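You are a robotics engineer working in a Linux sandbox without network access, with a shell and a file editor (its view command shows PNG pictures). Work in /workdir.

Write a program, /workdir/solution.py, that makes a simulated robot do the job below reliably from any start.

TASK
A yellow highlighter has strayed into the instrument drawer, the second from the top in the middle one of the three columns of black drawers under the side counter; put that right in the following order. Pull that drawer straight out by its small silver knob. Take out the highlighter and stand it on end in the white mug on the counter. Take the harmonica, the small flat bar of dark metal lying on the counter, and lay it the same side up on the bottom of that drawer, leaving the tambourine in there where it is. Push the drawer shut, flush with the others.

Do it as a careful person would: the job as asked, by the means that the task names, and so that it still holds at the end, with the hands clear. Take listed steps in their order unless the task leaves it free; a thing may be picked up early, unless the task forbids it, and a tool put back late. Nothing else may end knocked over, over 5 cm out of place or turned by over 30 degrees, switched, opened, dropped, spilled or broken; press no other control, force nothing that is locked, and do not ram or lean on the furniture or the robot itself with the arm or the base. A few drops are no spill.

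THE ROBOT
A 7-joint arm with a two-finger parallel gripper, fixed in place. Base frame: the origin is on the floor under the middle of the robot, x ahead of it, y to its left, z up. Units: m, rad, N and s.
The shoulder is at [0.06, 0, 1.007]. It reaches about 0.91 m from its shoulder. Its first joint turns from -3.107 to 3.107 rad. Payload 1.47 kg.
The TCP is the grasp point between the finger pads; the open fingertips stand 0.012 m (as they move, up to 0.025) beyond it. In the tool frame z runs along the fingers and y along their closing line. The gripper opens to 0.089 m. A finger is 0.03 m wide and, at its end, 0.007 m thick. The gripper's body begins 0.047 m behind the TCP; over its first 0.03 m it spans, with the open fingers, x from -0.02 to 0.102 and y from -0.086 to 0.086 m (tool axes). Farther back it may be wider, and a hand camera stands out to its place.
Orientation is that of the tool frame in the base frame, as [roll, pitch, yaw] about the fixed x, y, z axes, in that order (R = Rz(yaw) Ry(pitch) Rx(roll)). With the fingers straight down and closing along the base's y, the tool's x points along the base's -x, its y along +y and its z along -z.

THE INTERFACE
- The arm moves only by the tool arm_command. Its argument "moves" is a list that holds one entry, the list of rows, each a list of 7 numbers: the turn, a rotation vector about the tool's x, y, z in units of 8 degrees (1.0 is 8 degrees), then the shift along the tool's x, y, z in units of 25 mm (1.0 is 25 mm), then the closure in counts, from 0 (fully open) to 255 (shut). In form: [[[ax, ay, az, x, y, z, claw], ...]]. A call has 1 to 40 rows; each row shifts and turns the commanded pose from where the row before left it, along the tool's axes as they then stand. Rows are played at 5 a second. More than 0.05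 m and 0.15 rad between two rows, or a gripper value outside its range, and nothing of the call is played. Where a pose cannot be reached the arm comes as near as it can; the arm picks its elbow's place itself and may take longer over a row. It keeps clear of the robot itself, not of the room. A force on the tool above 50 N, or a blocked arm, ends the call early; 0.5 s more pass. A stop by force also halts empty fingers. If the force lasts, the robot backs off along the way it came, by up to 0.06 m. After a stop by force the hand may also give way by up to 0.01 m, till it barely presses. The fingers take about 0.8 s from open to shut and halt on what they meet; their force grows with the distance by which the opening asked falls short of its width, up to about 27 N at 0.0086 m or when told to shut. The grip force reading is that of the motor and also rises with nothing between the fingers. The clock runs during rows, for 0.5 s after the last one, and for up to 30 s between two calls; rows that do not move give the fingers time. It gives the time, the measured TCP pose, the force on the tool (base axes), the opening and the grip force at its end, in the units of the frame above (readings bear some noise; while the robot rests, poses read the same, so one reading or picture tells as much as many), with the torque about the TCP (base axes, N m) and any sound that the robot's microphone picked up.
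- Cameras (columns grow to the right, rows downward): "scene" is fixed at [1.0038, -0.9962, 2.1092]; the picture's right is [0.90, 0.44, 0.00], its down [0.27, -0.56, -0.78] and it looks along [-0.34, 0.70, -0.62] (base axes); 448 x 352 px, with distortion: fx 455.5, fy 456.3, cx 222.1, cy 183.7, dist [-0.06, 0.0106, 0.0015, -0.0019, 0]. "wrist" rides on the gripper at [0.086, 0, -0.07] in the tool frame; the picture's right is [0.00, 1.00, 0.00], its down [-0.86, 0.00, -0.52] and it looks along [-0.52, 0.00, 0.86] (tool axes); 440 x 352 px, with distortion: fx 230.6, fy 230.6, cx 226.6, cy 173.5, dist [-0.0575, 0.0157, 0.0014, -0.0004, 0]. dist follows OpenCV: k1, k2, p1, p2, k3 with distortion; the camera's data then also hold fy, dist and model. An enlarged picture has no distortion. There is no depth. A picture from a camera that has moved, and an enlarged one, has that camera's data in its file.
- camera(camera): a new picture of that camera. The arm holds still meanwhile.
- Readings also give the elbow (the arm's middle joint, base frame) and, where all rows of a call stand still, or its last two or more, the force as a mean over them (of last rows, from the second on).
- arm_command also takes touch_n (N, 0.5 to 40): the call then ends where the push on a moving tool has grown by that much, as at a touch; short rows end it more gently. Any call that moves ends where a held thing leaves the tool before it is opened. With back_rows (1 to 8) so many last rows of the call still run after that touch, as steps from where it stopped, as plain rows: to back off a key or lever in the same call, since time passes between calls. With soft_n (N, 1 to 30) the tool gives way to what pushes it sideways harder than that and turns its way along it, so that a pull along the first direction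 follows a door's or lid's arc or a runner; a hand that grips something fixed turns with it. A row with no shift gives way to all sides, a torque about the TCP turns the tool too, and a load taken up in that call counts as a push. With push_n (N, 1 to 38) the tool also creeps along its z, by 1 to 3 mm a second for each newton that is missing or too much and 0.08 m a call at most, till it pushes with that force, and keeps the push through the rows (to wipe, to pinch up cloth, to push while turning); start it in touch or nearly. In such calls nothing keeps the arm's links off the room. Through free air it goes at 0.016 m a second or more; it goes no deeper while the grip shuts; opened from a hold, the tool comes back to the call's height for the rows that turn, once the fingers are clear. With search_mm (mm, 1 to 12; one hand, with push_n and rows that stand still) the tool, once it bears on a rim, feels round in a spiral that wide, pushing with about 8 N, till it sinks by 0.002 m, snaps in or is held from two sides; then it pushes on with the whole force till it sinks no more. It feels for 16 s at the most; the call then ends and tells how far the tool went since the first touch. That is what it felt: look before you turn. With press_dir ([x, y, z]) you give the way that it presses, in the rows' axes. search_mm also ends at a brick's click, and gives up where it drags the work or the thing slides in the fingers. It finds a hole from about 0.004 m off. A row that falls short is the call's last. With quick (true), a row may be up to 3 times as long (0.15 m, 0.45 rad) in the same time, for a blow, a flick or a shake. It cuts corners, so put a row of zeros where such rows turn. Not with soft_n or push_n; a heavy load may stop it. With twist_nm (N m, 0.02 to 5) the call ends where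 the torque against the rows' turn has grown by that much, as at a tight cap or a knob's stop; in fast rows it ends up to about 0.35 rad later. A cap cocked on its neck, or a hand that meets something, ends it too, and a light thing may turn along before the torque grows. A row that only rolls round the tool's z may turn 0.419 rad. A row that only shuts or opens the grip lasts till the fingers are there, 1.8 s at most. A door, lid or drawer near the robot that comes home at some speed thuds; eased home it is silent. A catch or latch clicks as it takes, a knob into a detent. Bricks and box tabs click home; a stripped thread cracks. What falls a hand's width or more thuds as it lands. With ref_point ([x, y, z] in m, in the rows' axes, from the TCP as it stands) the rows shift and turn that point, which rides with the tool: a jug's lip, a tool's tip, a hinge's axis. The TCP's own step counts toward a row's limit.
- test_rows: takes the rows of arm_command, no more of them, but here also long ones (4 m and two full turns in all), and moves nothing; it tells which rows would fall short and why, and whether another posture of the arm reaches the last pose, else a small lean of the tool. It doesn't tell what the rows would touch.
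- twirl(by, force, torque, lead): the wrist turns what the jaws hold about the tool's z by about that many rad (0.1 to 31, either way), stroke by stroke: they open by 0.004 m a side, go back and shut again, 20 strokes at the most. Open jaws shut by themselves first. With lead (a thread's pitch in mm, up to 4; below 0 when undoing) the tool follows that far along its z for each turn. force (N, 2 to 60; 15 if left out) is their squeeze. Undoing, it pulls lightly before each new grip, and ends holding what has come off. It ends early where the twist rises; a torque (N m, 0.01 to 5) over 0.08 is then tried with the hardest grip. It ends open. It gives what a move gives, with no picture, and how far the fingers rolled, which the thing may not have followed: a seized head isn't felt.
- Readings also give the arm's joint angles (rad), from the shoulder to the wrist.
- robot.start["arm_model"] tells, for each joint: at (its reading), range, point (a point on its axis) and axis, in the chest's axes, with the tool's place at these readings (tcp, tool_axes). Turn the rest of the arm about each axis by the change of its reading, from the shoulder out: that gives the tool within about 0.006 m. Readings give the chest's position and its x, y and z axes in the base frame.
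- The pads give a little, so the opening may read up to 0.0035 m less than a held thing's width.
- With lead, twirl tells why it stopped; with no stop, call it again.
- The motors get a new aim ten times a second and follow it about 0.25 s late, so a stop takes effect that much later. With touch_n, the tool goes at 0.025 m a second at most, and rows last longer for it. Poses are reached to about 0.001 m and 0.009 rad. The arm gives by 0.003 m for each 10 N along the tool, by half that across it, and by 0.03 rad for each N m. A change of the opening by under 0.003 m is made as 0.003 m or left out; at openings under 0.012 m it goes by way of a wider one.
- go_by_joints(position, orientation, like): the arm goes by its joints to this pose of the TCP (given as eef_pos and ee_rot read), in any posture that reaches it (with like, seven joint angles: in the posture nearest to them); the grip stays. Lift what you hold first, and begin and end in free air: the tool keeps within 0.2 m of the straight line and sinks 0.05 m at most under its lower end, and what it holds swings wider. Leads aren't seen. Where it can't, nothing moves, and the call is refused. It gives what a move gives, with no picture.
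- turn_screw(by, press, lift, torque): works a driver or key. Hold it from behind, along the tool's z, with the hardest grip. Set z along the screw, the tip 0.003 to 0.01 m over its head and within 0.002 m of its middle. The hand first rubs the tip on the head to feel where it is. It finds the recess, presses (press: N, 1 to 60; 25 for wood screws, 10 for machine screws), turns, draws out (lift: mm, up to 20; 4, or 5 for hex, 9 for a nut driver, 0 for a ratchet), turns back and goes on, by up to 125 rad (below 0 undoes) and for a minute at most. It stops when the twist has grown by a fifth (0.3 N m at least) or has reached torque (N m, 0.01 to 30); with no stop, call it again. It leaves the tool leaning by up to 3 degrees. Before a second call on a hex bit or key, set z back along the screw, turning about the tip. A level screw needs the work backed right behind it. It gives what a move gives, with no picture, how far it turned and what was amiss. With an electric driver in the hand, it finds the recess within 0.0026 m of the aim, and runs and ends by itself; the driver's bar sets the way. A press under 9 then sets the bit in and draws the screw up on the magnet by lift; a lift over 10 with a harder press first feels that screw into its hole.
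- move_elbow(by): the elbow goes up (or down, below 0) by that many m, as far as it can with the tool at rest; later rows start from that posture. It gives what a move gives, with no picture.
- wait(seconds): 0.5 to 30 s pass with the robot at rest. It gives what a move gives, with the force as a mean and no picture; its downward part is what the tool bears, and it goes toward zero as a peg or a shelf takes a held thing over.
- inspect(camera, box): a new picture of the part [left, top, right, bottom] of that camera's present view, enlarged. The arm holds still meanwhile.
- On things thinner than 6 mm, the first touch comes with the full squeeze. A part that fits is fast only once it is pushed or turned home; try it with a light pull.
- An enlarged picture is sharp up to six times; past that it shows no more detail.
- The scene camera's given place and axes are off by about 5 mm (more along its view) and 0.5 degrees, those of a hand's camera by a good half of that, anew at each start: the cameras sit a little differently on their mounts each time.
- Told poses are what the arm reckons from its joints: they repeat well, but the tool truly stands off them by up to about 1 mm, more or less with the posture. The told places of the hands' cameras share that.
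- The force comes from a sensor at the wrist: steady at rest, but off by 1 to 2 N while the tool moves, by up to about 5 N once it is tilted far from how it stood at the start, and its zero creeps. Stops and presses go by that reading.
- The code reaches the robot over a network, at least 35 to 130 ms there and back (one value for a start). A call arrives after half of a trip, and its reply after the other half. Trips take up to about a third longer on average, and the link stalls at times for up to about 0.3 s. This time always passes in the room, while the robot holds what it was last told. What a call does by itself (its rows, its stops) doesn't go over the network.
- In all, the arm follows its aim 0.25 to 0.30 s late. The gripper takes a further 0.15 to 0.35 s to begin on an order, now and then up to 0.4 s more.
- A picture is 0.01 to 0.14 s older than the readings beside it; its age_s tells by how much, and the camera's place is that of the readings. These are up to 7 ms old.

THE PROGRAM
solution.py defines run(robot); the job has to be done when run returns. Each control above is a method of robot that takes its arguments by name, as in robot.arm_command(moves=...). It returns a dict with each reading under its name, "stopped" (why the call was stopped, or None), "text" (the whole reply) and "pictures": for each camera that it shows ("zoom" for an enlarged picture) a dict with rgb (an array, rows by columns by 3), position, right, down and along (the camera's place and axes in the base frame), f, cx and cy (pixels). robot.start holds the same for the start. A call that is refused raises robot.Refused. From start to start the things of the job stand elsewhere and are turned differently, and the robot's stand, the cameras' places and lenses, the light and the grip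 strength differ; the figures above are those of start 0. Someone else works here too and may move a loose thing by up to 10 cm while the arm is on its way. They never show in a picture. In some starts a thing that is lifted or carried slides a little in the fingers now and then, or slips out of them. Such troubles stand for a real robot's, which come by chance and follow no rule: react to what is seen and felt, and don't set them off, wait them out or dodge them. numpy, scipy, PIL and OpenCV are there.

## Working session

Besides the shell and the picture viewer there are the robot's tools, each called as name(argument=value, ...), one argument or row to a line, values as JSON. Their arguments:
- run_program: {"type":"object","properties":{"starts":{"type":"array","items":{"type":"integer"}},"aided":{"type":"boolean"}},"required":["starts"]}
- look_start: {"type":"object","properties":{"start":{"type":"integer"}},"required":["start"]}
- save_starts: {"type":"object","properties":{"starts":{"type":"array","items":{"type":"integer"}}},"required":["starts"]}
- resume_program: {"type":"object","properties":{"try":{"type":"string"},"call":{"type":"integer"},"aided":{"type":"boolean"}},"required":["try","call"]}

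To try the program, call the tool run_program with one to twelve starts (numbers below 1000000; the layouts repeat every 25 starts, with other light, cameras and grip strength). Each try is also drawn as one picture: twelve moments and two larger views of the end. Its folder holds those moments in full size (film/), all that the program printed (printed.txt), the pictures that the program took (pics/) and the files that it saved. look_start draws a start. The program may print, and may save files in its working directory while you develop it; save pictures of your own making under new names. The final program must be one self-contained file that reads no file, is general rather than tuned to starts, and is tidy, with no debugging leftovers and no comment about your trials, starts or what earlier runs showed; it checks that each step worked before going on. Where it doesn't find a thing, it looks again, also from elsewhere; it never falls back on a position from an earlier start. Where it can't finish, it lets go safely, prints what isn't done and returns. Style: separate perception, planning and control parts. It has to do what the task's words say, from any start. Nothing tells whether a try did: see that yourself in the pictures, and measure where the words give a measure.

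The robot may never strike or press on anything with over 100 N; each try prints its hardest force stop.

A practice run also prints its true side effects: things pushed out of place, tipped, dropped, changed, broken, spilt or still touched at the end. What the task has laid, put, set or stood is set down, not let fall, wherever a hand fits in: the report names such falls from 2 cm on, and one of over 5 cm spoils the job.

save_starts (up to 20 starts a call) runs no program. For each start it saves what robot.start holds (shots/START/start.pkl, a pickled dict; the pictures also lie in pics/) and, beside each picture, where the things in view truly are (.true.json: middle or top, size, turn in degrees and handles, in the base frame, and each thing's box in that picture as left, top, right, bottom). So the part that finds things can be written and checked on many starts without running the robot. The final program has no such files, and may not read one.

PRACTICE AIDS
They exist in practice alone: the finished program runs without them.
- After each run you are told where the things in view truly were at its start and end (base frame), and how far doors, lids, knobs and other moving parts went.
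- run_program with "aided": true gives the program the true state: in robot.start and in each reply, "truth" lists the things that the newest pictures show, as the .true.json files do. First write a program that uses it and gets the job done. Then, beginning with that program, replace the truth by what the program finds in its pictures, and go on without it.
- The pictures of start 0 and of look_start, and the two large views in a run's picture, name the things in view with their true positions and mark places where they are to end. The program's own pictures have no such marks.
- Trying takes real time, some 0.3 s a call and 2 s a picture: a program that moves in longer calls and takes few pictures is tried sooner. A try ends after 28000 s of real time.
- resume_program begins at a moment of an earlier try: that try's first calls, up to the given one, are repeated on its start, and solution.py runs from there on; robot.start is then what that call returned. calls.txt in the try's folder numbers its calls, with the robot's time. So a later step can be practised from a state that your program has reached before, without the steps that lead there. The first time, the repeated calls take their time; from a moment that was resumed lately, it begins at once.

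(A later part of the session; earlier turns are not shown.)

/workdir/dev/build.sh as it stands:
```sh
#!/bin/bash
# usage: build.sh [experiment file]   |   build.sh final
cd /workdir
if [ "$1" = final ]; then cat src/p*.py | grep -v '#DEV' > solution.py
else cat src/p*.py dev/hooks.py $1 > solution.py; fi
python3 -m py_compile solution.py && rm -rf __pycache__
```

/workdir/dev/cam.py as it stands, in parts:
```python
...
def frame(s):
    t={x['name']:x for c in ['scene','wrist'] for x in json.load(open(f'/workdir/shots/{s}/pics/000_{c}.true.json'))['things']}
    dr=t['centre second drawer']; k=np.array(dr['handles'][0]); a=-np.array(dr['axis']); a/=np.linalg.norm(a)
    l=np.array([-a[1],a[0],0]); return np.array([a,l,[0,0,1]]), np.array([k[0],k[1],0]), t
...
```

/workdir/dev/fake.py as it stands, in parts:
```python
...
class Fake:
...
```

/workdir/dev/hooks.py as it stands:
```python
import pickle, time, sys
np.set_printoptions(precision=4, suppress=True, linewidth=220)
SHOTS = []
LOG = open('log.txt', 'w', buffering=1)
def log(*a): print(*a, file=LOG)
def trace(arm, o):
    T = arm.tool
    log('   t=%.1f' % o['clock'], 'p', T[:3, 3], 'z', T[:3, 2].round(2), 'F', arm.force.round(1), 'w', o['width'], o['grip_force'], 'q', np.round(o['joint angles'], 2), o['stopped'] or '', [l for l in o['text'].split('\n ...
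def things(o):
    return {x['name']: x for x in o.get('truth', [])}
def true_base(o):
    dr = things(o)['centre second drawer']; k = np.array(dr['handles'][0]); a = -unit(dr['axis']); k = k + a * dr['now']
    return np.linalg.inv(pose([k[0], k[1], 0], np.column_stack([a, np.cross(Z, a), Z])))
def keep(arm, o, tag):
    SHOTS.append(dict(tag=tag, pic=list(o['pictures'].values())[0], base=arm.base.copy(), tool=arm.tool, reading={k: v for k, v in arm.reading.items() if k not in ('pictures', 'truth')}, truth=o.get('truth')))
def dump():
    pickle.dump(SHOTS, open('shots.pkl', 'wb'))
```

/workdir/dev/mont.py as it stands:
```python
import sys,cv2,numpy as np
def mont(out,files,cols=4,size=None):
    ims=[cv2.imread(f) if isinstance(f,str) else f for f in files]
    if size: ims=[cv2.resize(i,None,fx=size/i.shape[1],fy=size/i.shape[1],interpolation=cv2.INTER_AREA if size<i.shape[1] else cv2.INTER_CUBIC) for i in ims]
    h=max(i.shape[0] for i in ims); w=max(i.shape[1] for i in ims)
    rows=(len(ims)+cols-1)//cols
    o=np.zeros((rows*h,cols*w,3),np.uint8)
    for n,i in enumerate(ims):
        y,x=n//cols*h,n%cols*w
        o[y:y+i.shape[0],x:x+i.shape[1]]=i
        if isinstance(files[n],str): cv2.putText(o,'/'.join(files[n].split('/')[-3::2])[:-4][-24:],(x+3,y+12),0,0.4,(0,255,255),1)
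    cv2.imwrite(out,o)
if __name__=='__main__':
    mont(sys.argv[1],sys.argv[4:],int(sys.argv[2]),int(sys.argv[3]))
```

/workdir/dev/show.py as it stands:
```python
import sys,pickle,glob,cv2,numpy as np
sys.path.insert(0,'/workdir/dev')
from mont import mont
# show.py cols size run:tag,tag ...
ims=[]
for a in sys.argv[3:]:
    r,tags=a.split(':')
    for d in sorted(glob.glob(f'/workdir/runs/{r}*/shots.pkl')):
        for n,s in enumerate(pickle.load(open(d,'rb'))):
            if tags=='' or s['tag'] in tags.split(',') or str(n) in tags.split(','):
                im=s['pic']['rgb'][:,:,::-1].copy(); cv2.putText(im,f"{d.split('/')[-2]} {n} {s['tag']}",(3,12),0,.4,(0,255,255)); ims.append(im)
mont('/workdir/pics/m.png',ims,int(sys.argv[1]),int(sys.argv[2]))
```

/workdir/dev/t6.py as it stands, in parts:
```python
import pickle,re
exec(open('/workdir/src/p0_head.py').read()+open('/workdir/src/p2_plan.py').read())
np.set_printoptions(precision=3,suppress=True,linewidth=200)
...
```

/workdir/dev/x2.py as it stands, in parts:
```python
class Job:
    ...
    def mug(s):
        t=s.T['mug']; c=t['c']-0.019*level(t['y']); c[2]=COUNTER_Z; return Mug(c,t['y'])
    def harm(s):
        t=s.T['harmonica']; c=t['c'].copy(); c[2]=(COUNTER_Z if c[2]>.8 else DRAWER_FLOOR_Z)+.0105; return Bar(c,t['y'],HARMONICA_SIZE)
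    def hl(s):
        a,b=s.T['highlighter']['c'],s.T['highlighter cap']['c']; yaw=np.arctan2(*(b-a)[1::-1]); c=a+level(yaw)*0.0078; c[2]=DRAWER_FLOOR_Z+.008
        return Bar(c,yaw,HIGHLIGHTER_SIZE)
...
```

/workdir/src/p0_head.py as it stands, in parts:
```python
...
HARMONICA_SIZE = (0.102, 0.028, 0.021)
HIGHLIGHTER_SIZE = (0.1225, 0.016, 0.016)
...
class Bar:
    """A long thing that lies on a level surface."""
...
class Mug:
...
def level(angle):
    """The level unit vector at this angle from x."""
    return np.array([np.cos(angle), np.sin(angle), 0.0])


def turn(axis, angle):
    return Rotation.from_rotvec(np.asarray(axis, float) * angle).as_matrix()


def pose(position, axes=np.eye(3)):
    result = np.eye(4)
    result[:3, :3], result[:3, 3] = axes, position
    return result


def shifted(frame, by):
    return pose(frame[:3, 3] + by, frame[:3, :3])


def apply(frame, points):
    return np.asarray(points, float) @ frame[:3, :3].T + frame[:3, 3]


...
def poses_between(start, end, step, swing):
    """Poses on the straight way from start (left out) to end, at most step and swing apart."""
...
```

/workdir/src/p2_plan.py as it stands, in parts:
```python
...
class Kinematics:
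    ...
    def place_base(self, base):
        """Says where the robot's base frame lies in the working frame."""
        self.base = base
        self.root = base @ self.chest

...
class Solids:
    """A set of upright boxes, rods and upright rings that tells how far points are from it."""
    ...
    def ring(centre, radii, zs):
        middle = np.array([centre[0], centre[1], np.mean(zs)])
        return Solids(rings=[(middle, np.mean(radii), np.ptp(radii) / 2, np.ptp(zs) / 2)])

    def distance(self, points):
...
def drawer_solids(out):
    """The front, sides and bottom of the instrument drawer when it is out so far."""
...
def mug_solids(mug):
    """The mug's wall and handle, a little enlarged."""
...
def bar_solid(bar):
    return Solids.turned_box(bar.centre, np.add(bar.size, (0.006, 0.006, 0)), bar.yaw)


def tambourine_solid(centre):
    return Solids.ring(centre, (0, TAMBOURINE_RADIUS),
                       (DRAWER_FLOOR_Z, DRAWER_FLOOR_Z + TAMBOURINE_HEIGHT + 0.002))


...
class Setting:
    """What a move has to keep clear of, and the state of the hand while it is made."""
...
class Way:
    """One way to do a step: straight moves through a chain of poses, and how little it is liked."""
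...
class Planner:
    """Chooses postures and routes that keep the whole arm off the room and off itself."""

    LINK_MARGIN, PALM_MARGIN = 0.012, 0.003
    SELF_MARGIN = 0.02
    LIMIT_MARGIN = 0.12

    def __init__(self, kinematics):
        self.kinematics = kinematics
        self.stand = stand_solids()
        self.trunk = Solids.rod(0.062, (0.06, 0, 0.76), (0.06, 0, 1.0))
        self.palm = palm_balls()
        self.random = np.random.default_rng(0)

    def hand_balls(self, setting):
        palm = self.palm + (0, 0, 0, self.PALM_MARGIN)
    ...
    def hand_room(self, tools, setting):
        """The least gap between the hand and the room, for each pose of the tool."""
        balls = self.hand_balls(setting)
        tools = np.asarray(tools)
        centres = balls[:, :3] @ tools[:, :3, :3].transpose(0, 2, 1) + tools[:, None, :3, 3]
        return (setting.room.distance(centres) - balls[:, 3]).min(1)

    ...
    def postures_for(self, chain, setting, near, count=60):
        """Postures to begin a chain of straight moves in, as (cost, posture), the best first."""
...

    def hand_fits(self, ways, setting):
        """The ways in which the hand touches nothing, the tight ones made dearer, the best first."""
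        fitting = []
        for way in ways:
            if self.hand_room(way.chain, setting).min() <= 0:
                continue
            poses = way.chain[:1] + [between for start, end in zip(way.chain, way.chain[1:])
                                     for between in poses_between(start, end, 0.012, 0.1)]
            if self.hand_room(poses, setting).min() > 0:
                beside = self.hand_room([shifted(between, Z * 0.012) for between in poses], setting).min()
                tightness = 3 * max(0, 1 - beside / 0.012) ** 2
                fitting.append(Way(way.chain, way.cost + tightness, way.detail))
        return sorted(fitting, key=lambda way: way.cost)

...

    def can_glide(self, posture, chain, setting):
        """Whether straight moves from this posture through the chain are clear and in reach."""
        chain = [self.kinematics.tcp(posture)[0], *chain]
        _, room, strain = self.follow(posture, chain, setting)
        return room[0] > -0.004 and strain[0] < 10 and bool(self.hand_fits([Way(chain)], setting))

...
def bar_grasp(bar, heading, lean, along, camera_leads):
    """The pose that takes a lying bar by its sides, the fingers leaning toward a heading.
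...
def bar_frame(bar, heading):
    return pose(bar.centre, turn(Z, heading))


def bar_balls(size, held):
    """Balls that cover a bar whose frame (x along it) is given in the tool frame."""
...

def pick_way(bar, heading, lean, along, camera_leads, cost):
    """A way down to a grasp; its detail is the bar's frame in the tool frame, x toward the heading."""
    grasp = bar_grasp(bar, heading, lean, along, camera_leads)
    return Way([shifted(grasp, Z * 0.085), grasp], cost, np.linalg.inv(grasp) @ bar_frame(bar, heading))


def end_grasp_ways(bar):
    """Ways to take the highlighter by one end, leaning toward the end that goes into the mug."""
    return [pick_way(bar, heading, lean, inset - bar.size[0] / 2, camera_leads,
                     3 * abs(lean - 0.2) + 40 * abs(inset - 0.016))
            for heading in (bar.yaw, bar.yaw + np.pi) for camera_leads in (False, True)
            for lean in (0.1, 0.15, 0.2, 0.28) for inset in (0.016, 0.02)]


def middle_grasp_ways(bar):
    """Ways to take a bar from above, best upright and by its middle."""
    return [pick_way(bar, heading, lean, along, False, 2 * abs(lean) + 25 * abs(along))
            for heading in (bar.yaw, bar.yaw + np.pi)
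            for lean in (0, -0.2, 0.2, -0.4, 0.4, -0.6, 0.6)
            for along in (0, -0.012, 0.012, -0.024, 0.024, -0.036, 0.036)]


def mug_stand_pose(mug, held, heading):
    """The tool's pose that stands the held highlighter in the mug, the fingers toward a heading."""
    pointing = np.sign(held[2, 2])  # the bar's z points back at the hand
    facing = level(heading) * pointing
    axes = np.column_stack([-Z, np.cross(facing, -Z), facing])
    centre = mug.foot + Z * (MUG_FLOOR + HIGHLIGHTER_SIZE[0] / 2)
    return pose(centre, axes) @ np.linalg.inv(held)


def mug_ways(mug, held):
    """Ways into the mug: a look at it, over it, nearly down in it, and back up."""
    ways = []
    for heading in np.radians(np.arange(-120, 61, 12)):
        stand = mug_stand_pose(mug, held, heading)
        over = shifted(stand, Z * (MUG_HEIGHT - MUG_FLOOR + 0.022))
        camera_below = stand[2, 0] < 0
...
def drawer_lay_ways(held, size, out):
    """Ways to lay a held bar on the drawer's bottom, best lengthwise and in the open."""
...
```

```bash
cd /workdir; sed -n '/== highl/,$p' runs/009_start1/log.txt | sed 's/ q \[[^]]*\]//; s/the force on the tool changed.*got/TOUCH/' | cut -c1-150; python3 dev/show.py 5 380 009:drawer,hl_pre,hl_grip,hl_lift,mug_look,mug_look_scene,mug_over,mug_in,mug_in_scene,mug_after,harm_pre,harm_lift,lay_pre,lay_after,knob2
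```

```text
== highlighter
choices 2 0.07
 route 2 cost 0.39 0.3
   t=65.0 p [-0.1206  0.0489  0.74  ] z [ 0.3   0.   -0.96] F [ 0.1  0.4 -0.1] w 0.0403 0.0  
   t=66.2 p [-0.1228  0.0904  0.6168] z [ 0.1  0.  -1. ] F [ 0.3  0.4 -0.2] w 0.0403 0.1  
held [[ 0.995  -0.      0.0998  0.045 ]
 [-0.     -1.      0.     -0.    ]
 [ 0.0998 -0.     -0.995   0.0241]
 [ 0.      0.      0.      1.    ]]
   t=68.3 p [-0.122   0.0897  0.5414] z [ 0.1  -0.   -0.99] F [0.2 0.1 0.2] w 0.0403 0.1  
   t=69.8 p [-0.123   0.0899  0.5313] z [ 0.1  0.  -1. ] F [ 0.2 -0.1  0. ] w 0.0403 0.0  
   t=71.5 p [-0.123   0.0897  0.5315] z [ 0.1  0.  -1. ] F [0.4 0.1 0.2] w 0.0156 20.9  
   t=73.9 p [-0.1243  0.0902  0.6162] z [ 0.1   0.01 -0.99] F [ 0.2  0.2 -0.3] w 0.0156 20.9  
TRUTH highlighter [-0.0834  0.0905  0.597 ] -89 90
TRUTH highlighter cap [-0.0346  0.0926  0.596 ] -89 90
choices 14 1.25
 route 4 cost 0.02 1.45
   t=77.5 p [-0.137   0.1051  0.7804] z [ 0.32  0.19 -0.93] F [ 0.3  0.3 -0.3] w 0.0156 20.9  
   t=79.2 p [-0.1364  0.1394  0.9488] z [ 0.36  0.26 -0.89] F [ 0.4 -0.1 -0.2] w 0.0156 20.6  
   t=80.5 p [-0.0669  0.1706  1.0922] z [ 0.41  0.17 -0.9 ] F [ 0.4  0.4 -0.1] w 0.0156 21.3  
   t=83.3 p [0.1561 0.3111 1.1053] z [ 0.55 -0.25 -0.8 ] F [ 0.5  0.2 -0.3] w 0.0156 20.9  
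TRUTH highlighter [0.1407 0.3175 1.064 ] 25 133
TRUTH highlighter cap [0.1082 0.3316 1.03  ] 25 133
   t=86.1 p [0.1739 0.3024 1.1053] z [ 0.91 -0.4  -0.1 ] F [0.6 0.3 0.1] w 0.0156 21.1  
TRUTH highlighter [0.1923 0.2942 1.065 ] 14 180
TRUTH highlighter cap [0.1916 0.2934 1.016 ] 14 180
   t=91.1 p [0.1751 0.3032 1.0038] z [ 0.91 -0.4  -0.1 ] F [ 0.7  0.1 -0.1] w 0.0156 21.0  
   t=94.1 p [0.1752 0.3029 0.9959] z [ 0.91 -0.4  -0.1 ] F [0.8 0.1 0.9] w 0.0156 21.0 stopped in row 12: TOUCH 
stand miss [ 0.0007  0.0001 -0.0006]
TRUTH highlighter [0.193  0.2949 0.956 ] 14 179
TRUTH highlighter cap [0.1937 0.2942 0.907 ] 14 179
   t=95.7 p [0.1752 0.3029 0.9958] z [ 0.91 -0.4  -0.1 ] F [0.6 0.1 0.2] w 0.0403 0.0  
   t=101.0 p [0.1553 0.3128 1.106 ] z [ 0.55 -0.25 -0.79] F [0.4 0.1 0.4] w 0.0403 0.0  
HL [0.1937 0.2956 0.955 ] 180
== harmonica
   t=102.5 p [0.1552 0.3125 1.106 ] z [ 0.55 -0.25 -0.79] F [0.4 0.1 0.1] w 0.0456 0.1  
choices 12 0.9
 route 3 cost 1.2 1.08
   t=104.8 p [0.1218 0.313  1.07  ] z [ 0.48 -0.13 -0.87] F [0.1 0.1 0. ] w 0.0456 0.1  
   t=106.8 p [0.0311 0.1824 1.0116] z [ 0.54  0.09 -0.84] F [ 0.2 -0.1  0.2] w 0.0456 0.1  
   t=107.8 p [0.0161 0.1448 0.9958] z [ 0.56  0.08 -0.83] F [ 0.2 -0.4  0.4] w 0.0456 0.0  
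   t=109.8 p [0.0158 0.1454 0.9205] z [ 0.56  0.08 -0.83] F [0.2 0.1 0.2] w 0.0456 0.1  
   t=111.3 p [0.0159 0.1449 0.9112] z [ 0.56  0.07 -0.82] F [ 0.1 -0.1  0.3] w 0.0456 0.1  
   t=113.2 p [0.0158 0.1447 0.9113] z [ 0.57  0.07 -0.82] F [0.4 0.2 0.5] w 0.0281 20.9  
   t=115.8 p [0.0157 0.1452 0.9953] z [ 0.56  0.08 -0.82] F [ 0.3  0.  -0.8] w 0.0281 20.8  
TRUTH harmonica [0.0297 0.1471 0.975 ] 8 0
choices 10 1.0
 route 4 cost 0.01 1.03
   t=118.1 p [-0.0499  0.1703  1.0004] z [ 0.46  0.14 -0.88] F [ 0.4  0.1 -0.4] w 0.0281 20.8  
   t=119.5 p [-0.1201  0.1405  0.9596] z [ 0.34  0.23 -0.91] F [ 0.1 -0.1 -0.7] w 0.0281 20.4  
   t=121.0 p [-0.1196  0.1102  0.799 ] z [ 0.13  0.42 -0.9 ] F [ 0.1  0.1 -0.5] w 0.0281 20.7  
   t=122.5 p [-0.11    0.0766  0.6869] z [ 0.    0.57 -0.82] F [-0.  -0.3 -1. ] w 0.0281 20.9  
TRUTH harmonica [-0.1096  0.0898  0.666 ] 90 0
Bar(centre=array([-0.11  ,  0.09  ,  0.5175]), yaw=np.float64(4.71238898038469), size=(0.102, 0.028, 0.021))
   t=125.7 p [-0.1093  0.0754  0.5465] z [ 0.    0.57 -0.82] F [ 0.2 -0.2 -0.7] w 0.0281 21.0  
   t=128.6 p [-0.1102  0.0761  0.5358] z [-0.    0.57 -0.82] F [ 0.2 -0.2  0.2] w 0.0281 20.7 stopped in row 11: TOUCH 
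lay miss [-0.0002 -0.0001 -0.0019]
   t=129.9 p [-0.1102  0.0763  0.5358] z [-0.01  0.56 -0.83] F [ 0.3 -0.1  0. ] w 0.0445 0.1  
   t=132.2 p [-0.1108  0.0762  0.6878] z [ 0.    0.57 -0.82] F [-0.  -0.1 -0.2] w 0.0445 0.1  
TRUTH harmonica [-0.1103  0.0891  0.514 ] 90 0
== shut
choices 6 0.19
 route 2 cost 0.39 0.35
   t=134.5 p [-0.1522 -0.0348  0.7216] z [ 0.51  0.46 -0.73] F [ 0.4 -0.1 -0.2] w 0.0445 0.1  
   t=136.3 p [-0.281  -0.1486  0.7355] z [ 0.71 -0.01 -0.71] F [ 0.4 -0.   0. ] w 0.0445 0.2  
   t=137.7 p [-0.3163  0.0004  0.6215] z [ 0.75  0.   -0.66] F [0.4 0.1 0.1] w 0.0441 0.0  
   t=139.5 p [-0.2724 -0.0003  0.5825] z [ 0.75  0.   -0.66] F [ 0.4 -0.3 -0.1] w 0.0445 0.1  
   t=141.5 p [-0.2723 -0.0004  0.5827] z [ 0.75 -0.   -0.66] F [ 0.4 -0.7 -0.2] w 0.016 21.0  
   t=145.8 p [-0.0218 -0.0001  0.583 ] z [ 0.75 -0.   -0.66] F [-1.8 -1.6  3.2] w 0.016 20.8  
   t=148.4 p [-0.0123  0.      0.5829] z [ 0.75  0.   -0.66] F [-1.3 -0.5  3.1] w 0.016 20.6 stopped in row 10: TOUCH 
   t=149.7 p [-0.0119  0.0004  0.5815] z [ 0.75  0.01 -0.66] F [ 0.4  0.1 -0.1] w 0.0403 0.1  
   t=151.0 p [-0.057   0.0006  0.6217] z [ 0.75 -0.   -0.66] F [ 0.7  0.3 -0.1] w 0.0403 0.0  
TRUTH harmonica [0.1499 0.0891 0.514 ] 90 0
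```

View /workdir/pics/m.png

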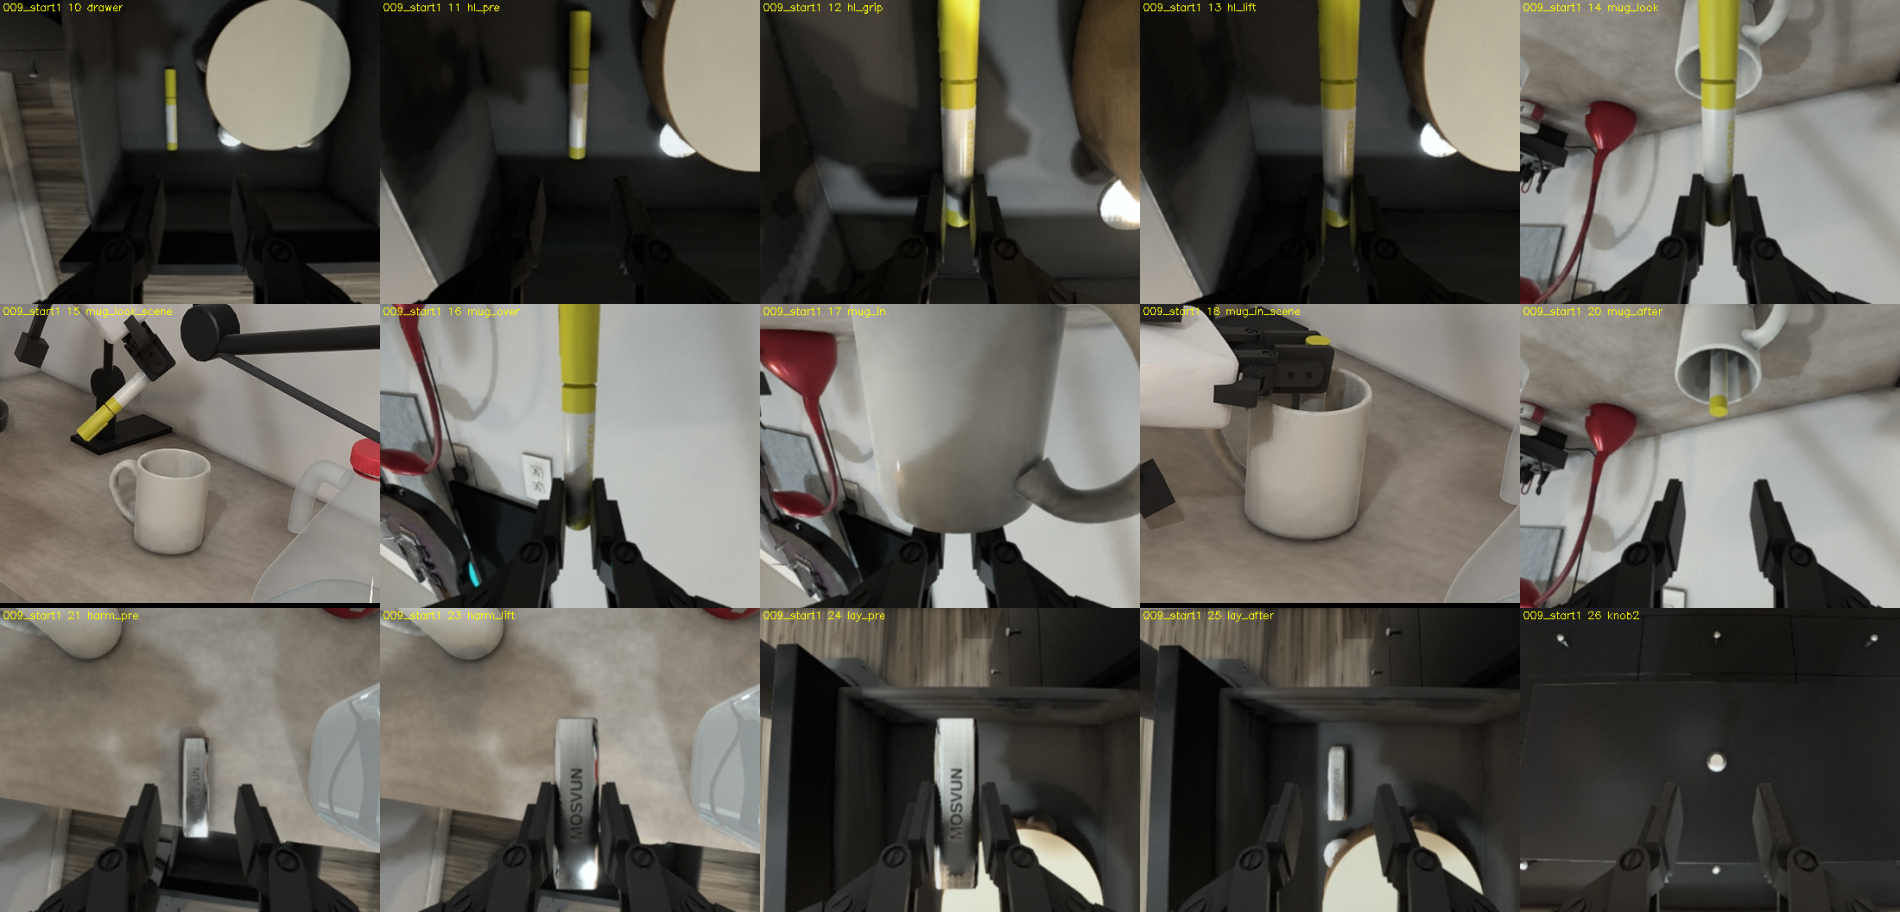

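```bash
cd /workdir/dev; cat > t8.py <<'EOF'
from fake import *
globals().update(G)
for n in (0,4,9,7):
    f=Fake(n); J=Job(f); P=J.P
    room=J.fixed+drawer_solids(0.26)+tambourine_solid(J.T['tambourine']['c'])
    ws=P.hand_fits(end_grasp_ways(J.hl()),Setting(room,0.04))
    if n==0: print([(round(w.cost,2),round(np.arcsin(w.detail[0,2]),2),w.detail[0,3].round(3)) for w in ws])
    held=ws[0].detail
    S=Setting(room+mug_solids(J.mug())+bar_solid(J.harm()),0.016,bar_balls(HIGHLIGHTER_SIZE,held))
    ws=mug_ways(J.mug(),held); print(n,J.mug().foot,len(ws),len(P.hand_fits(ws,S)))
    if n==7:
        room+=mug_solids(J.mug()); S=Setting(room,0.046); ws=middle_grasp_ways(J.harm())
        for w in P.hand_fits(ws,S): print(round(w.cost,2),w.chain[1][:3,2].round(2),w.chain[1][:3,0].round(2),len(P.postures_for(w.chain,S,f.q)),end=' | ')
        break
    for w in ws[::4]:
        print('  ',round(np.degrees(w.detail)),P.hand_room(w.chain,S).round(3),[len(P.postures_for(c,S,f.q)) for c in (w.chain[:1],w.chain[1:2],w.chain[2:],w.chain[1:],w.chain)])
EOF
python3 t8.py
```

```text
[(np.float64(0.49), np.float64(0.1), np.float64(0.045)), (np.float64(0.51), np.float64(0.15), np.float64(0.041)), (np.float64(0.65), np.float64(0.1), np.float64(0.041)), (np.float64(1.2), np.float64(0.15), np.float64(0.045)), (np.float64(2.07), np.float64(0.2), np.float64(0.04))]
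0 [0.0736 0.3787 0.88  ] 32 32
   -120 [0.057 0.035 0.009] [0, 0, 0, 0, 0]
   -96 [0.062 0.035 0.009] [0, 0, 0, 0, 0]
   -72 [0.048 0.035 0.007] [0, 8, 8, 11, 0]
   -48 [0.048 0.035 0.007] [21, 14, 19, 13, 17]
   -24 [0.063 0.035 0.009] [15, 24, 22, 21, 15]
   0 [0.066 0.035 0.009] [12, 23, 17, 15, 1]
   24 [0.066 0.035 0.009] [19, 22, 20, 17, 5]
   48 [0.065 0.035 0.009] [18, 24, 27, 27, 19]
4 [0.1288 0.3702 0.88  ] 32 30
   -120 [0.001 0.    0.009] [0, 0, 0, 0, 0]
   -96 [0.053 0.035 0.009] [0, 0, 0, 0, 0]
   -72 [0.066 0.035 0.009] [28, 23, 19, 15, 15]
   -48 [0.066 0.035 0.009] [18, 17, 19, 17, 20]
   -24 [0.066 0.035 0.009] [16, 25, 19, 22, 17]
   0 [0.064 0.035 0.009] [27, 24, 18, 12, 3]
   24 [0.048 0.035 0.008] [31, 24, 19, 20, 6]
   48 [0.038 0.035 0.007] [18, 19, 28, 22, 21]
9 [0.0523 0.2482 0.88  ] 32 28
   -120 [0.066 0.035 0.009] [0, 0, 0, 0, 0]
   -96 [0.066 0.035 0.009] [0, 24, 18, 25, 0]
   -72 [0.066 0.035 0.009] [23, 20, 16, 15, 14]
   -48 [0.066 0.035 0.009] [18, 21, 20, 13, 22]
   -24 [0.065 0.035 0.009] [26, 25, 23, 21, 22]
   0 [0.049 0.035 0.008] [20, 14, 7, 2, 1]
   24 [0.046 0.035 0.007] [28, 27, 25, 25, 23]
   48 [-0.002  0.035  0.009] [25, 23, 31, 26, 22]
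7 [0.2356 0.2777 0.88  ] 32 26
0 [-0. -0. -1.] [ 0.98  0.17 -0.  ] 0 | 0 [ 0.  0. -1.] [-0.98 -0.17 -0.  ] 0 | 0.3 [-0. -0. -1.] [ 0.98  0.17 -0.  ] 0 | 0.3 [ 0.  0. -1.] [-0.98 -0.17 -0.  ] 0 | 0.32 [-0. -0. -1.] [ 0.98  0.17 -0.  ] 0 | 0.32 [ 0.  0. -1.] [-0.98 -0.17 -0.  ] 0 | 0.4 [-0.2  -0.03 -0.98] [ 0.97  0.17 -0.2 ] 0 | 0.4 [-0.2  -0.03 -0.98] [-0.97 -0.17  0.2 ] 0 | 0.44 [ 0.2   0.03 -0.98] [0.97 0.17 0.2 ] 0 | 0.44 [ 0.2   0.03 -0.98] [-0.97 -0.17 -0.2 ] 0 | 0.6 [-0. -0. -1.] [ 0.98  0.17 -0.  ] 0 | 0.6 [ 0.  0. -1.] [-0.98 -0.17 -0.  ] 0 | 0.7 [ 0.2   0.03 -0.98] [0.97 0.17 0.2 ] 0 | 0.7 [-0.2  -0.03 -0.98] [ 0.97  0.17 -0.2 ] 0 | 0.7 [-0.2  -0.03 -0.98] [ 0.97  0.17 -0.2 ] 0 | 0.7 [-0.2  -0.03 -0.98] [-0.97 -0.17  0.2 ] 0 | 0.7 [-0.2  -0.03 -0.98] [-0.97 -0.17  0.2 ] 0 | 0.7 [ 0.2   0.03 -0.98] [-0.97 -0.17 -0.2 ] 0 | 0.8 [-0.38 -0.07 -0.92] [ 0.91  0.16 -0.39] 0 | 0.8 [-0.38 -0.07 -0.92] [-0.91 -0.16  0.39] 0 | 0.8 [-0. -0. -1.] [ 0.98  0.17 -0.  ] 0 | 0.8 [ 0.  0. -1.] [-0.98 -0.17 -0.  ] 0 | 0.9 [ 0.  0. -1.] [-0.98 -0.17 -0.  ] 0 | 0.92 [-0. -0. -1.] [ 0.98  0.17 -0.  ] 0 | 0.95 [ 0.2   0.03 -0.98] [0.97 0.17 0.2 ] 0 | 0.95 [ 0.2   0.03 -0.98] [-0.97 -0.17 -0.2 ] 0 | 1.0 [ 0.2   0.03 -0.98] [0.97 0.17 0.2 ] 0 | 1.0 [-0.2  -0.03 -0.98] [-0.97 -0.17  0.2 ] 0 | 1.0 [ 0.2   0.03 -0.98] [-0.97 -0.17 -0.2 ] 0 | 1.01 [-0.2  -0.03 -0.98] [ 0.97  0.17 -0.2 ] 0 | 1.01 [-0.2  -0.03 -0.98] [-0.97 -0.17  0.2 ] 0 | 1.1 [-0.38 -0.07 -0.92] [ 0.91  0.16 -0.39] 0 | 1.1 [-0.38 -0.07 -0.92] [-0.91 -0.16  0.39] 0 | 1.1 [-0.38 -0.07 -0.92] [-0.91 -0.16  0.39] 0 | 1.13 [ 0.38  0.07 -0.92] [0.91 0.16 0.39] 0 | 1.13 [ 0.38  0.07 -0.92] [-0.91 -0.16 -0.39] 0 | 1.18 [ 0.38  0.07 -0.92] [0.91 0.16 0.39] 0 | 1.18 [ 0.38  0.07 -0.92] [-0.91 -0.16 -0.39] 0 | 1.29 [-0.56 -0.1  -0.83] [-0.81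 -0.14  0.56] 0 | 1.3 [ 0.2   0.03 -0.98] [0.97 0.17 0.2 ] 0 | 1.3 [ 0.2   0.03 -0.98] [-0.97 -0.17 -0.2 ] 0 | 1.35 [-0.2  -0.03 -0.98] [-0.97 -0.17  0.2 ] 0 | 1.4 [ 0.38  0.07 -0.92] [0.91 0.16 0.39] 0 | 1.4 [-0.38 -0.07 -0.92] [ 0.91  0.16 -0.39] 0 | 1.4 [-0.38 -0.07 -0.92] [-0.91 -0.16  0.39] 0 | 1.4 [ 0.38  0.07 -0.92] [-0.91 -0.16 -0.39] 0 | 1.45 [-0.2  -0.03 -0.98] [ 0.97  0.17 -0.2 ] 0 | 1.45 [-0.2  -0.03 -0.98] [-0.97 -0.17  0.2 ] 0 | 1.46 [-0. -0. -1.] [ 0.98  0.17 -0.  ] 0 | 1.46 [ 0.  0. -1.] [-0.98 -0.17 -0.  ] 0 | 1.5 [-0.56 -0.1  -0.83] [ 0.81  0.14 -0.56] 0 | 1.5 [-0.56 -0.1  -0.83] [-0.81 -0.14  0.56] 0 | 1.63 [-0.38 -0.07 -0.92] [-0.91 -0.16  0.39] 0 | 1.65 [ 0.2   0.03 -0.98] [0.97 0.17 0.2 ] 0 | 1.65 [ 0.2   0.03 -0.98] [-0.97 -0.17 -0.2 ] 0 | 1.7 [ 0.38  0.07 -0.92] [0.91 0.16 0.39] 0 | 1.7 [ 0.38  0.07 -0.92] [-0.91 -0.16 -0.39] 0 | 1.7 [-0.38 -0.07 -0.92] [ 0.91  0.16 -0.39] 0 | 1.7 [-0.38 -0.07 -0.92] [-0.91 -0.16  0.39] 0 | 1.8 [-0.56 -0.1  -0.83] [ 0.81  0.14 -0.56] 0 | 1.8 [-0.56 -0.1  -0.83] [-0.81 -0.14  0.56] 0 | 1.86 [ 0.56  0.1  -0.83] [0.81 0.14 0.56] 0 | 1.86 [ 0.56  0.1  -0.83] [-0.81 -0.14 -0.56] 0 | 1.87 [ 0.38  0.07 -0.92] [0.91 0.16 0.39] 0 | 1.87 [ 0.38  0.07 -0.92] [-0.91 -0.16 -0.39] 0 | 1.92 [ 0.56  0.1  -0.83] [0.81 0.14 0.56] 0 | 1.92 [ 0.56  0.1  -0.83] [-0.81 -0.14 -0.56] 0 | 1.92 [ 0.56  0.1  -0.83] [0.81 0.14 0.56] 0 | 1.92 [ 0.56  0.1  -0.83] [-0.81 -0.14 -0.56] 0 | 1.98 [ 0.38  0.07 -0.92] [0.91 0.16 0.39] 0 | 1.98 [ 0.38  0.07 -0.92] [-0.91 -0.16 -0.39] 0 | 2.09 [ 0.56  0.1  -0.83] [0.81 0.14 0.56] 0 | 2.09 [ 0.56  0.1  -0.83] [-0.81 -0.14 -0.56] 0 | 2.1 [-0.2  -0.03 -0.98] [ 0.97  0.17 -0.2 ] 0 | 2.1 [ 0.56  0.1  -0.83] [0.81 0.14 0.56] 0 | 2.1 [-0.56 -0.1  -0.83] [ 0.81  0.14 -0.56] 0 | 2.1 [-0.56 -0.1  -0.83] [-0.81 -0.14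  0.56] 0 | 2.1 [ 0.56  0.1  -0.83] [-0.81 -0.14 -0.56] 0 | 2.1 [ 0.56  0.1  -0.83] [0.81 0.14 0.56] 2 | 2.1 [ 0.56  0.1  -0.83] [-0.81 -0.14 -0.56] 2 | 2.52 [ 0.2   0.03 -0.98] [0.97 0.17 0.2 ] 0 | 2.52 [ 0.2   0.03 -0.98] [-0.97 -0.17 -0.2 ] 0 | 2.74 [ 0.38  0.07 -0.92] [0.91 0.16 0.39] 0 | 2.74 [ 0.38  0.07 -0.92] [-0.91 -0.16 -0.39] 0 | 2.78 [ 0.56  0.1  -0.83] [0.81 0.14 0.56] 0 | 2.78 [ 0.56  0.1  -0.83] [-0.81 -0.14 -0.56] 0 | 3.03 [-0.56 -0.1  -0.83] [ 0.81  0.14 -0.56] 0 | 3.28 [-0.38 -0.07 -0.92] [ 0.91  0.16 -0.39] 0 | 3.74 [-0.38 -0.07 -0.92] [-0.91 -0.16  0.39] 0 | 
```

```bash
cd /workdir/src; python3 - <<'EOF'
s=open('p2_plan.py').read()
a=s.index('    def hand_fits('); b=s.index('    def can_glide(')
s=s[:a]+'''    def wrist_fits(self, tools, setting):
        """A quick test for each pose of the tool: the wrist is in reach and clear of the room."""
        tools = np.asarray(tools)
        wrists = tools[:, :3, 3] - self.WRIST_BACK * tools[:, :3, 2]
        offsets = wrists - apply(self.kinematics.root, self.kinematics.points[1])
        along = np.einsum("na,na->n", offsets, tools[:, :3, 2])
        across = np.sqrt(np.maximum(0, (offsets ** 2).sum(1) - along ** 2))
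        return ((np.hypot(along, across - self.WRIST_OFFSET) < self.ARM_STRETCH)
                & (setting.room.distance(wrists) > 0.046 + self.LINK_MARGIN))

    def hand_fits(self, ways, setting):
        """The ways in which the hand touches nothing, the tight ones made dearer, the best first."""
        if not ways:
            return []
        corners = np.array([way.chain for way in ways]).reshape(-1, 4, 4)
        good = self.wrist_fits(corners, setting)
        good[good] = self.hand_room(corners[good], setting) > 0
        fitting = []
        for way in itertools.compress(ways, good.reshape(len(ways), -1).all(1)):
            poses = np.array(way.chain[:1] + [between for start, end in zip(way.chain, way.chain[1:])
                                              for between in poses_between(start, end, 0.012, 0.1)])
            raised = poses.copy()
            raised[:, 2, 3] += 0.012
            room, beside = self.hand_room(np.concatenate([poses, raised]), setting).reshape(2, -1).min(1)
            if room > 0:
                tightness = 3 * max(0, 1 - beside / 0.012) ** 2
                fitting.append(Way(way.chain, way.cost + tightness, way.detail))
        return sorted(fitting, key=lambda way: way.cost)

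    def choices(self, ways, setting, near, wanted=lambda way: True):
        """(way, posture to begin it in) for the ways that the arm can go, the best first."""
        found = []
        for way in itertools.islice(filter(wanted, self.hand_fits(ways, setting)), 150):
            if len(found) >= 24 or (found and way.cost > min(cost for cost, _, _ in found)):
                break
            found += [(way.cost + cost, way, posture)
                      for cost, posture in self.postures_for(way.chain, setting, near)[:2]]
        return [(way, posture) for _, way, posture in sorted(found, key=lambda entry: entry[0])]

'''+s[b:]
s=s.replace("    LIMIT_MARGIN = 0.12\n","    LIMIT_MARGIN = 0.12\n    WRIST_BACK, WRIST_OFFSET, ARM_STRETCH = 0.247, 0.076, 0.649\n")
a=s.index('def pick_way('); b=s.index('def mug_stand_pose')
s=s[:a]+'''def end_grasp_ways(bar):
    """Ways down to the highlighter's end, leaning toward the other end, which goes into the mug.

    Their detail, as of all grasps, is the held bar's frame in the tool frame.
    """
    ways = []
    for heading, camera_leads, lean, inset in itertools.product(
            (bar.yaw, bar.yaw + np.pi), (False, True), (0.05, 0.1, 0.15, 0.2), (0.016, 0.02)):
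        grasp = bar_grasp(bar, heading, lean, inset - bar.size[0] / 2, camera_leads)
        ways.append(Way([shifted(grasp, Z * 0.085), grasp], 3 * abs(lean - 0.15) + 60 * (inset - 0.016),
                        np.linalg.inv(grasp) @ bar_frame(bar, heading)))
    return ways


def middle_grasp_ways(bar, skew=0.0):
    """Ways to take a bar by its sides, best upright and by its middle.

    A hand that comes askew turns the bar square as it shuts.
    """
    ways = []
    for heading, twist, lean, along in itertools.product(
            (bar.yaw, bar.yaw + np.pi), {-skew, skew}, np.linspace(-1, 1, 11), (0, -0.015, 0.015, -0.03, 0.03)):
        grip = bar.centre + level(heading) * along
        square = Bar(grip - level(heading + twist) * along, heading + twist, bar.size)
        grasp = bar_grasp(square, square.yaw, lean, along, False)
        ways.append(Way([shifted(grasp, -grasp[:3, 2] * 0.07 + Z * 0.01), grasp], 2.5 * abs(lean) + 30 * abs(along),
                        np.linalg.inv(grasp) @ bar_frame(square, square.yaw)))
    return ways


'''+s[b:]
open('p2_plan.py','w').write(s)
EOF
cd /workdir; dev/build.sh dev/x2.py; cat > dev/t9.py <<'EOF'
from fake import *
globals().update(G)
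rng=np.random.default_rng(1); res=[]
f=Fake(0); J=Job(f); P=J.P
stands=[(45,x,y) for x in (-.536,-.586,-.636) for y in (.221,.271,.321)]+[(0,-.586,.221),(0,-.536,.321),(90,-.386,.471)]
t0=time.time()
for i in range(150):
    yw,x,y=stands[rng.integers(len(stands))]; P.kinematics.place_base(pose([x,y,0],turn(Z,-np.radians(yw))))
    while True:
        h=Bar(np.array([rng.uniform(.02,.26),rng.uniform(.13,.4),.8905]),rng.uniform(-3.14,3.14),HARMONICA_SIZE); m=Mug(np.array([rng.uniform(.04,.26),rng.uniform(.14,.4),.88]),rng.uniform(-3.14,3.14))
        if np.linalg.norm((m.foot+level(m.handle_yaw)*.019-h.centre)[:2])>.12: break
    room=J.fixed+drawer_solids(0.26)+tambourine_solid([-.026,-.06])+mug_solids(m)+Solids.ring(m.foot,(0,0.03),(0.9,1.015))
    r=None
    for skew,op in ((0,.046),(0,.038),(.35,.06),(.6,.075)):
        ch=P.choices(middle_grasp_ways(h,skew),Setting(room+bar_solid(h),op),f.q)
        if ch:
            held=ch[0][0].detail; lay=P.choices(drawer_lay_ways(held,HARMONICA_SIZE,.26),Setting(room,.044,bar_balls(HARMONICA_SIZE,held)),f.q)
            r=(skew,op,round(abs(np.arcsin(held[0,2])),1),bool(lay)); break
    res.append(r)
    if r is None: print('none',(yw,x,y),h.centre[:2].round(2),round(np.degrees(h.yaw)%180),m.foot[:2].round(2))
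from collections import Counter
print(sorted(Counter(map(str,res)).items()),time.time()-t0)
EOF
python3 dev/t9.py
```

```text
none (45, -0.586, 0.321) [0.25 0.18] 41 [0.05 0.16]
none (45, -0.536, 0.321) [0.24 0.15] 56 [0.25 0.38]
none (45, -0.636, 0.221) [0.24 0.21] 173 [0.11 0.21]
none (45, -0.636, 0.271) [0.25 0.29] 67 [0.14 0.27]
[('(0, 0.046, np.float64(0.0), True)', 37), ('(0, 0.046, np.float64(0.2), True)', 33), ('(0, 0.046, np.float64(0.4), True)', 32), ('(0, 0.046, np.float64(0.6), True)', 12), ('(0, 0.046, np.float64(0.8), False)', 3), ('(0, 0.046, np.float64(0.8), True)', 1), ('(0, 0.046, np.float64(1.0), False)', 2), ('(0.35, 0.06, np.float64(0.2), True)', 3), ('(0.35, 0.06, np.float64(0.4), True)', 6), ('(0.35, 0.06, np.float64(0.6), False)', 2), ('(0.35, 0.06, np.float64(0.6), True)', 5), ('(0.35, 0.06, np.float64(0.8), False)', 3), ('(0.6, 0.075, np.float64(0.4), True)', 2), ('(0.6, 0.075, np.float64(0.6), True)', 3), ('(0.6, 0.075, np.float64(0.8), False)', 1), ('(0.6, 0.075, np.float64(1.0), False)', 1), ('None', 4)] 85.15497946739197
```

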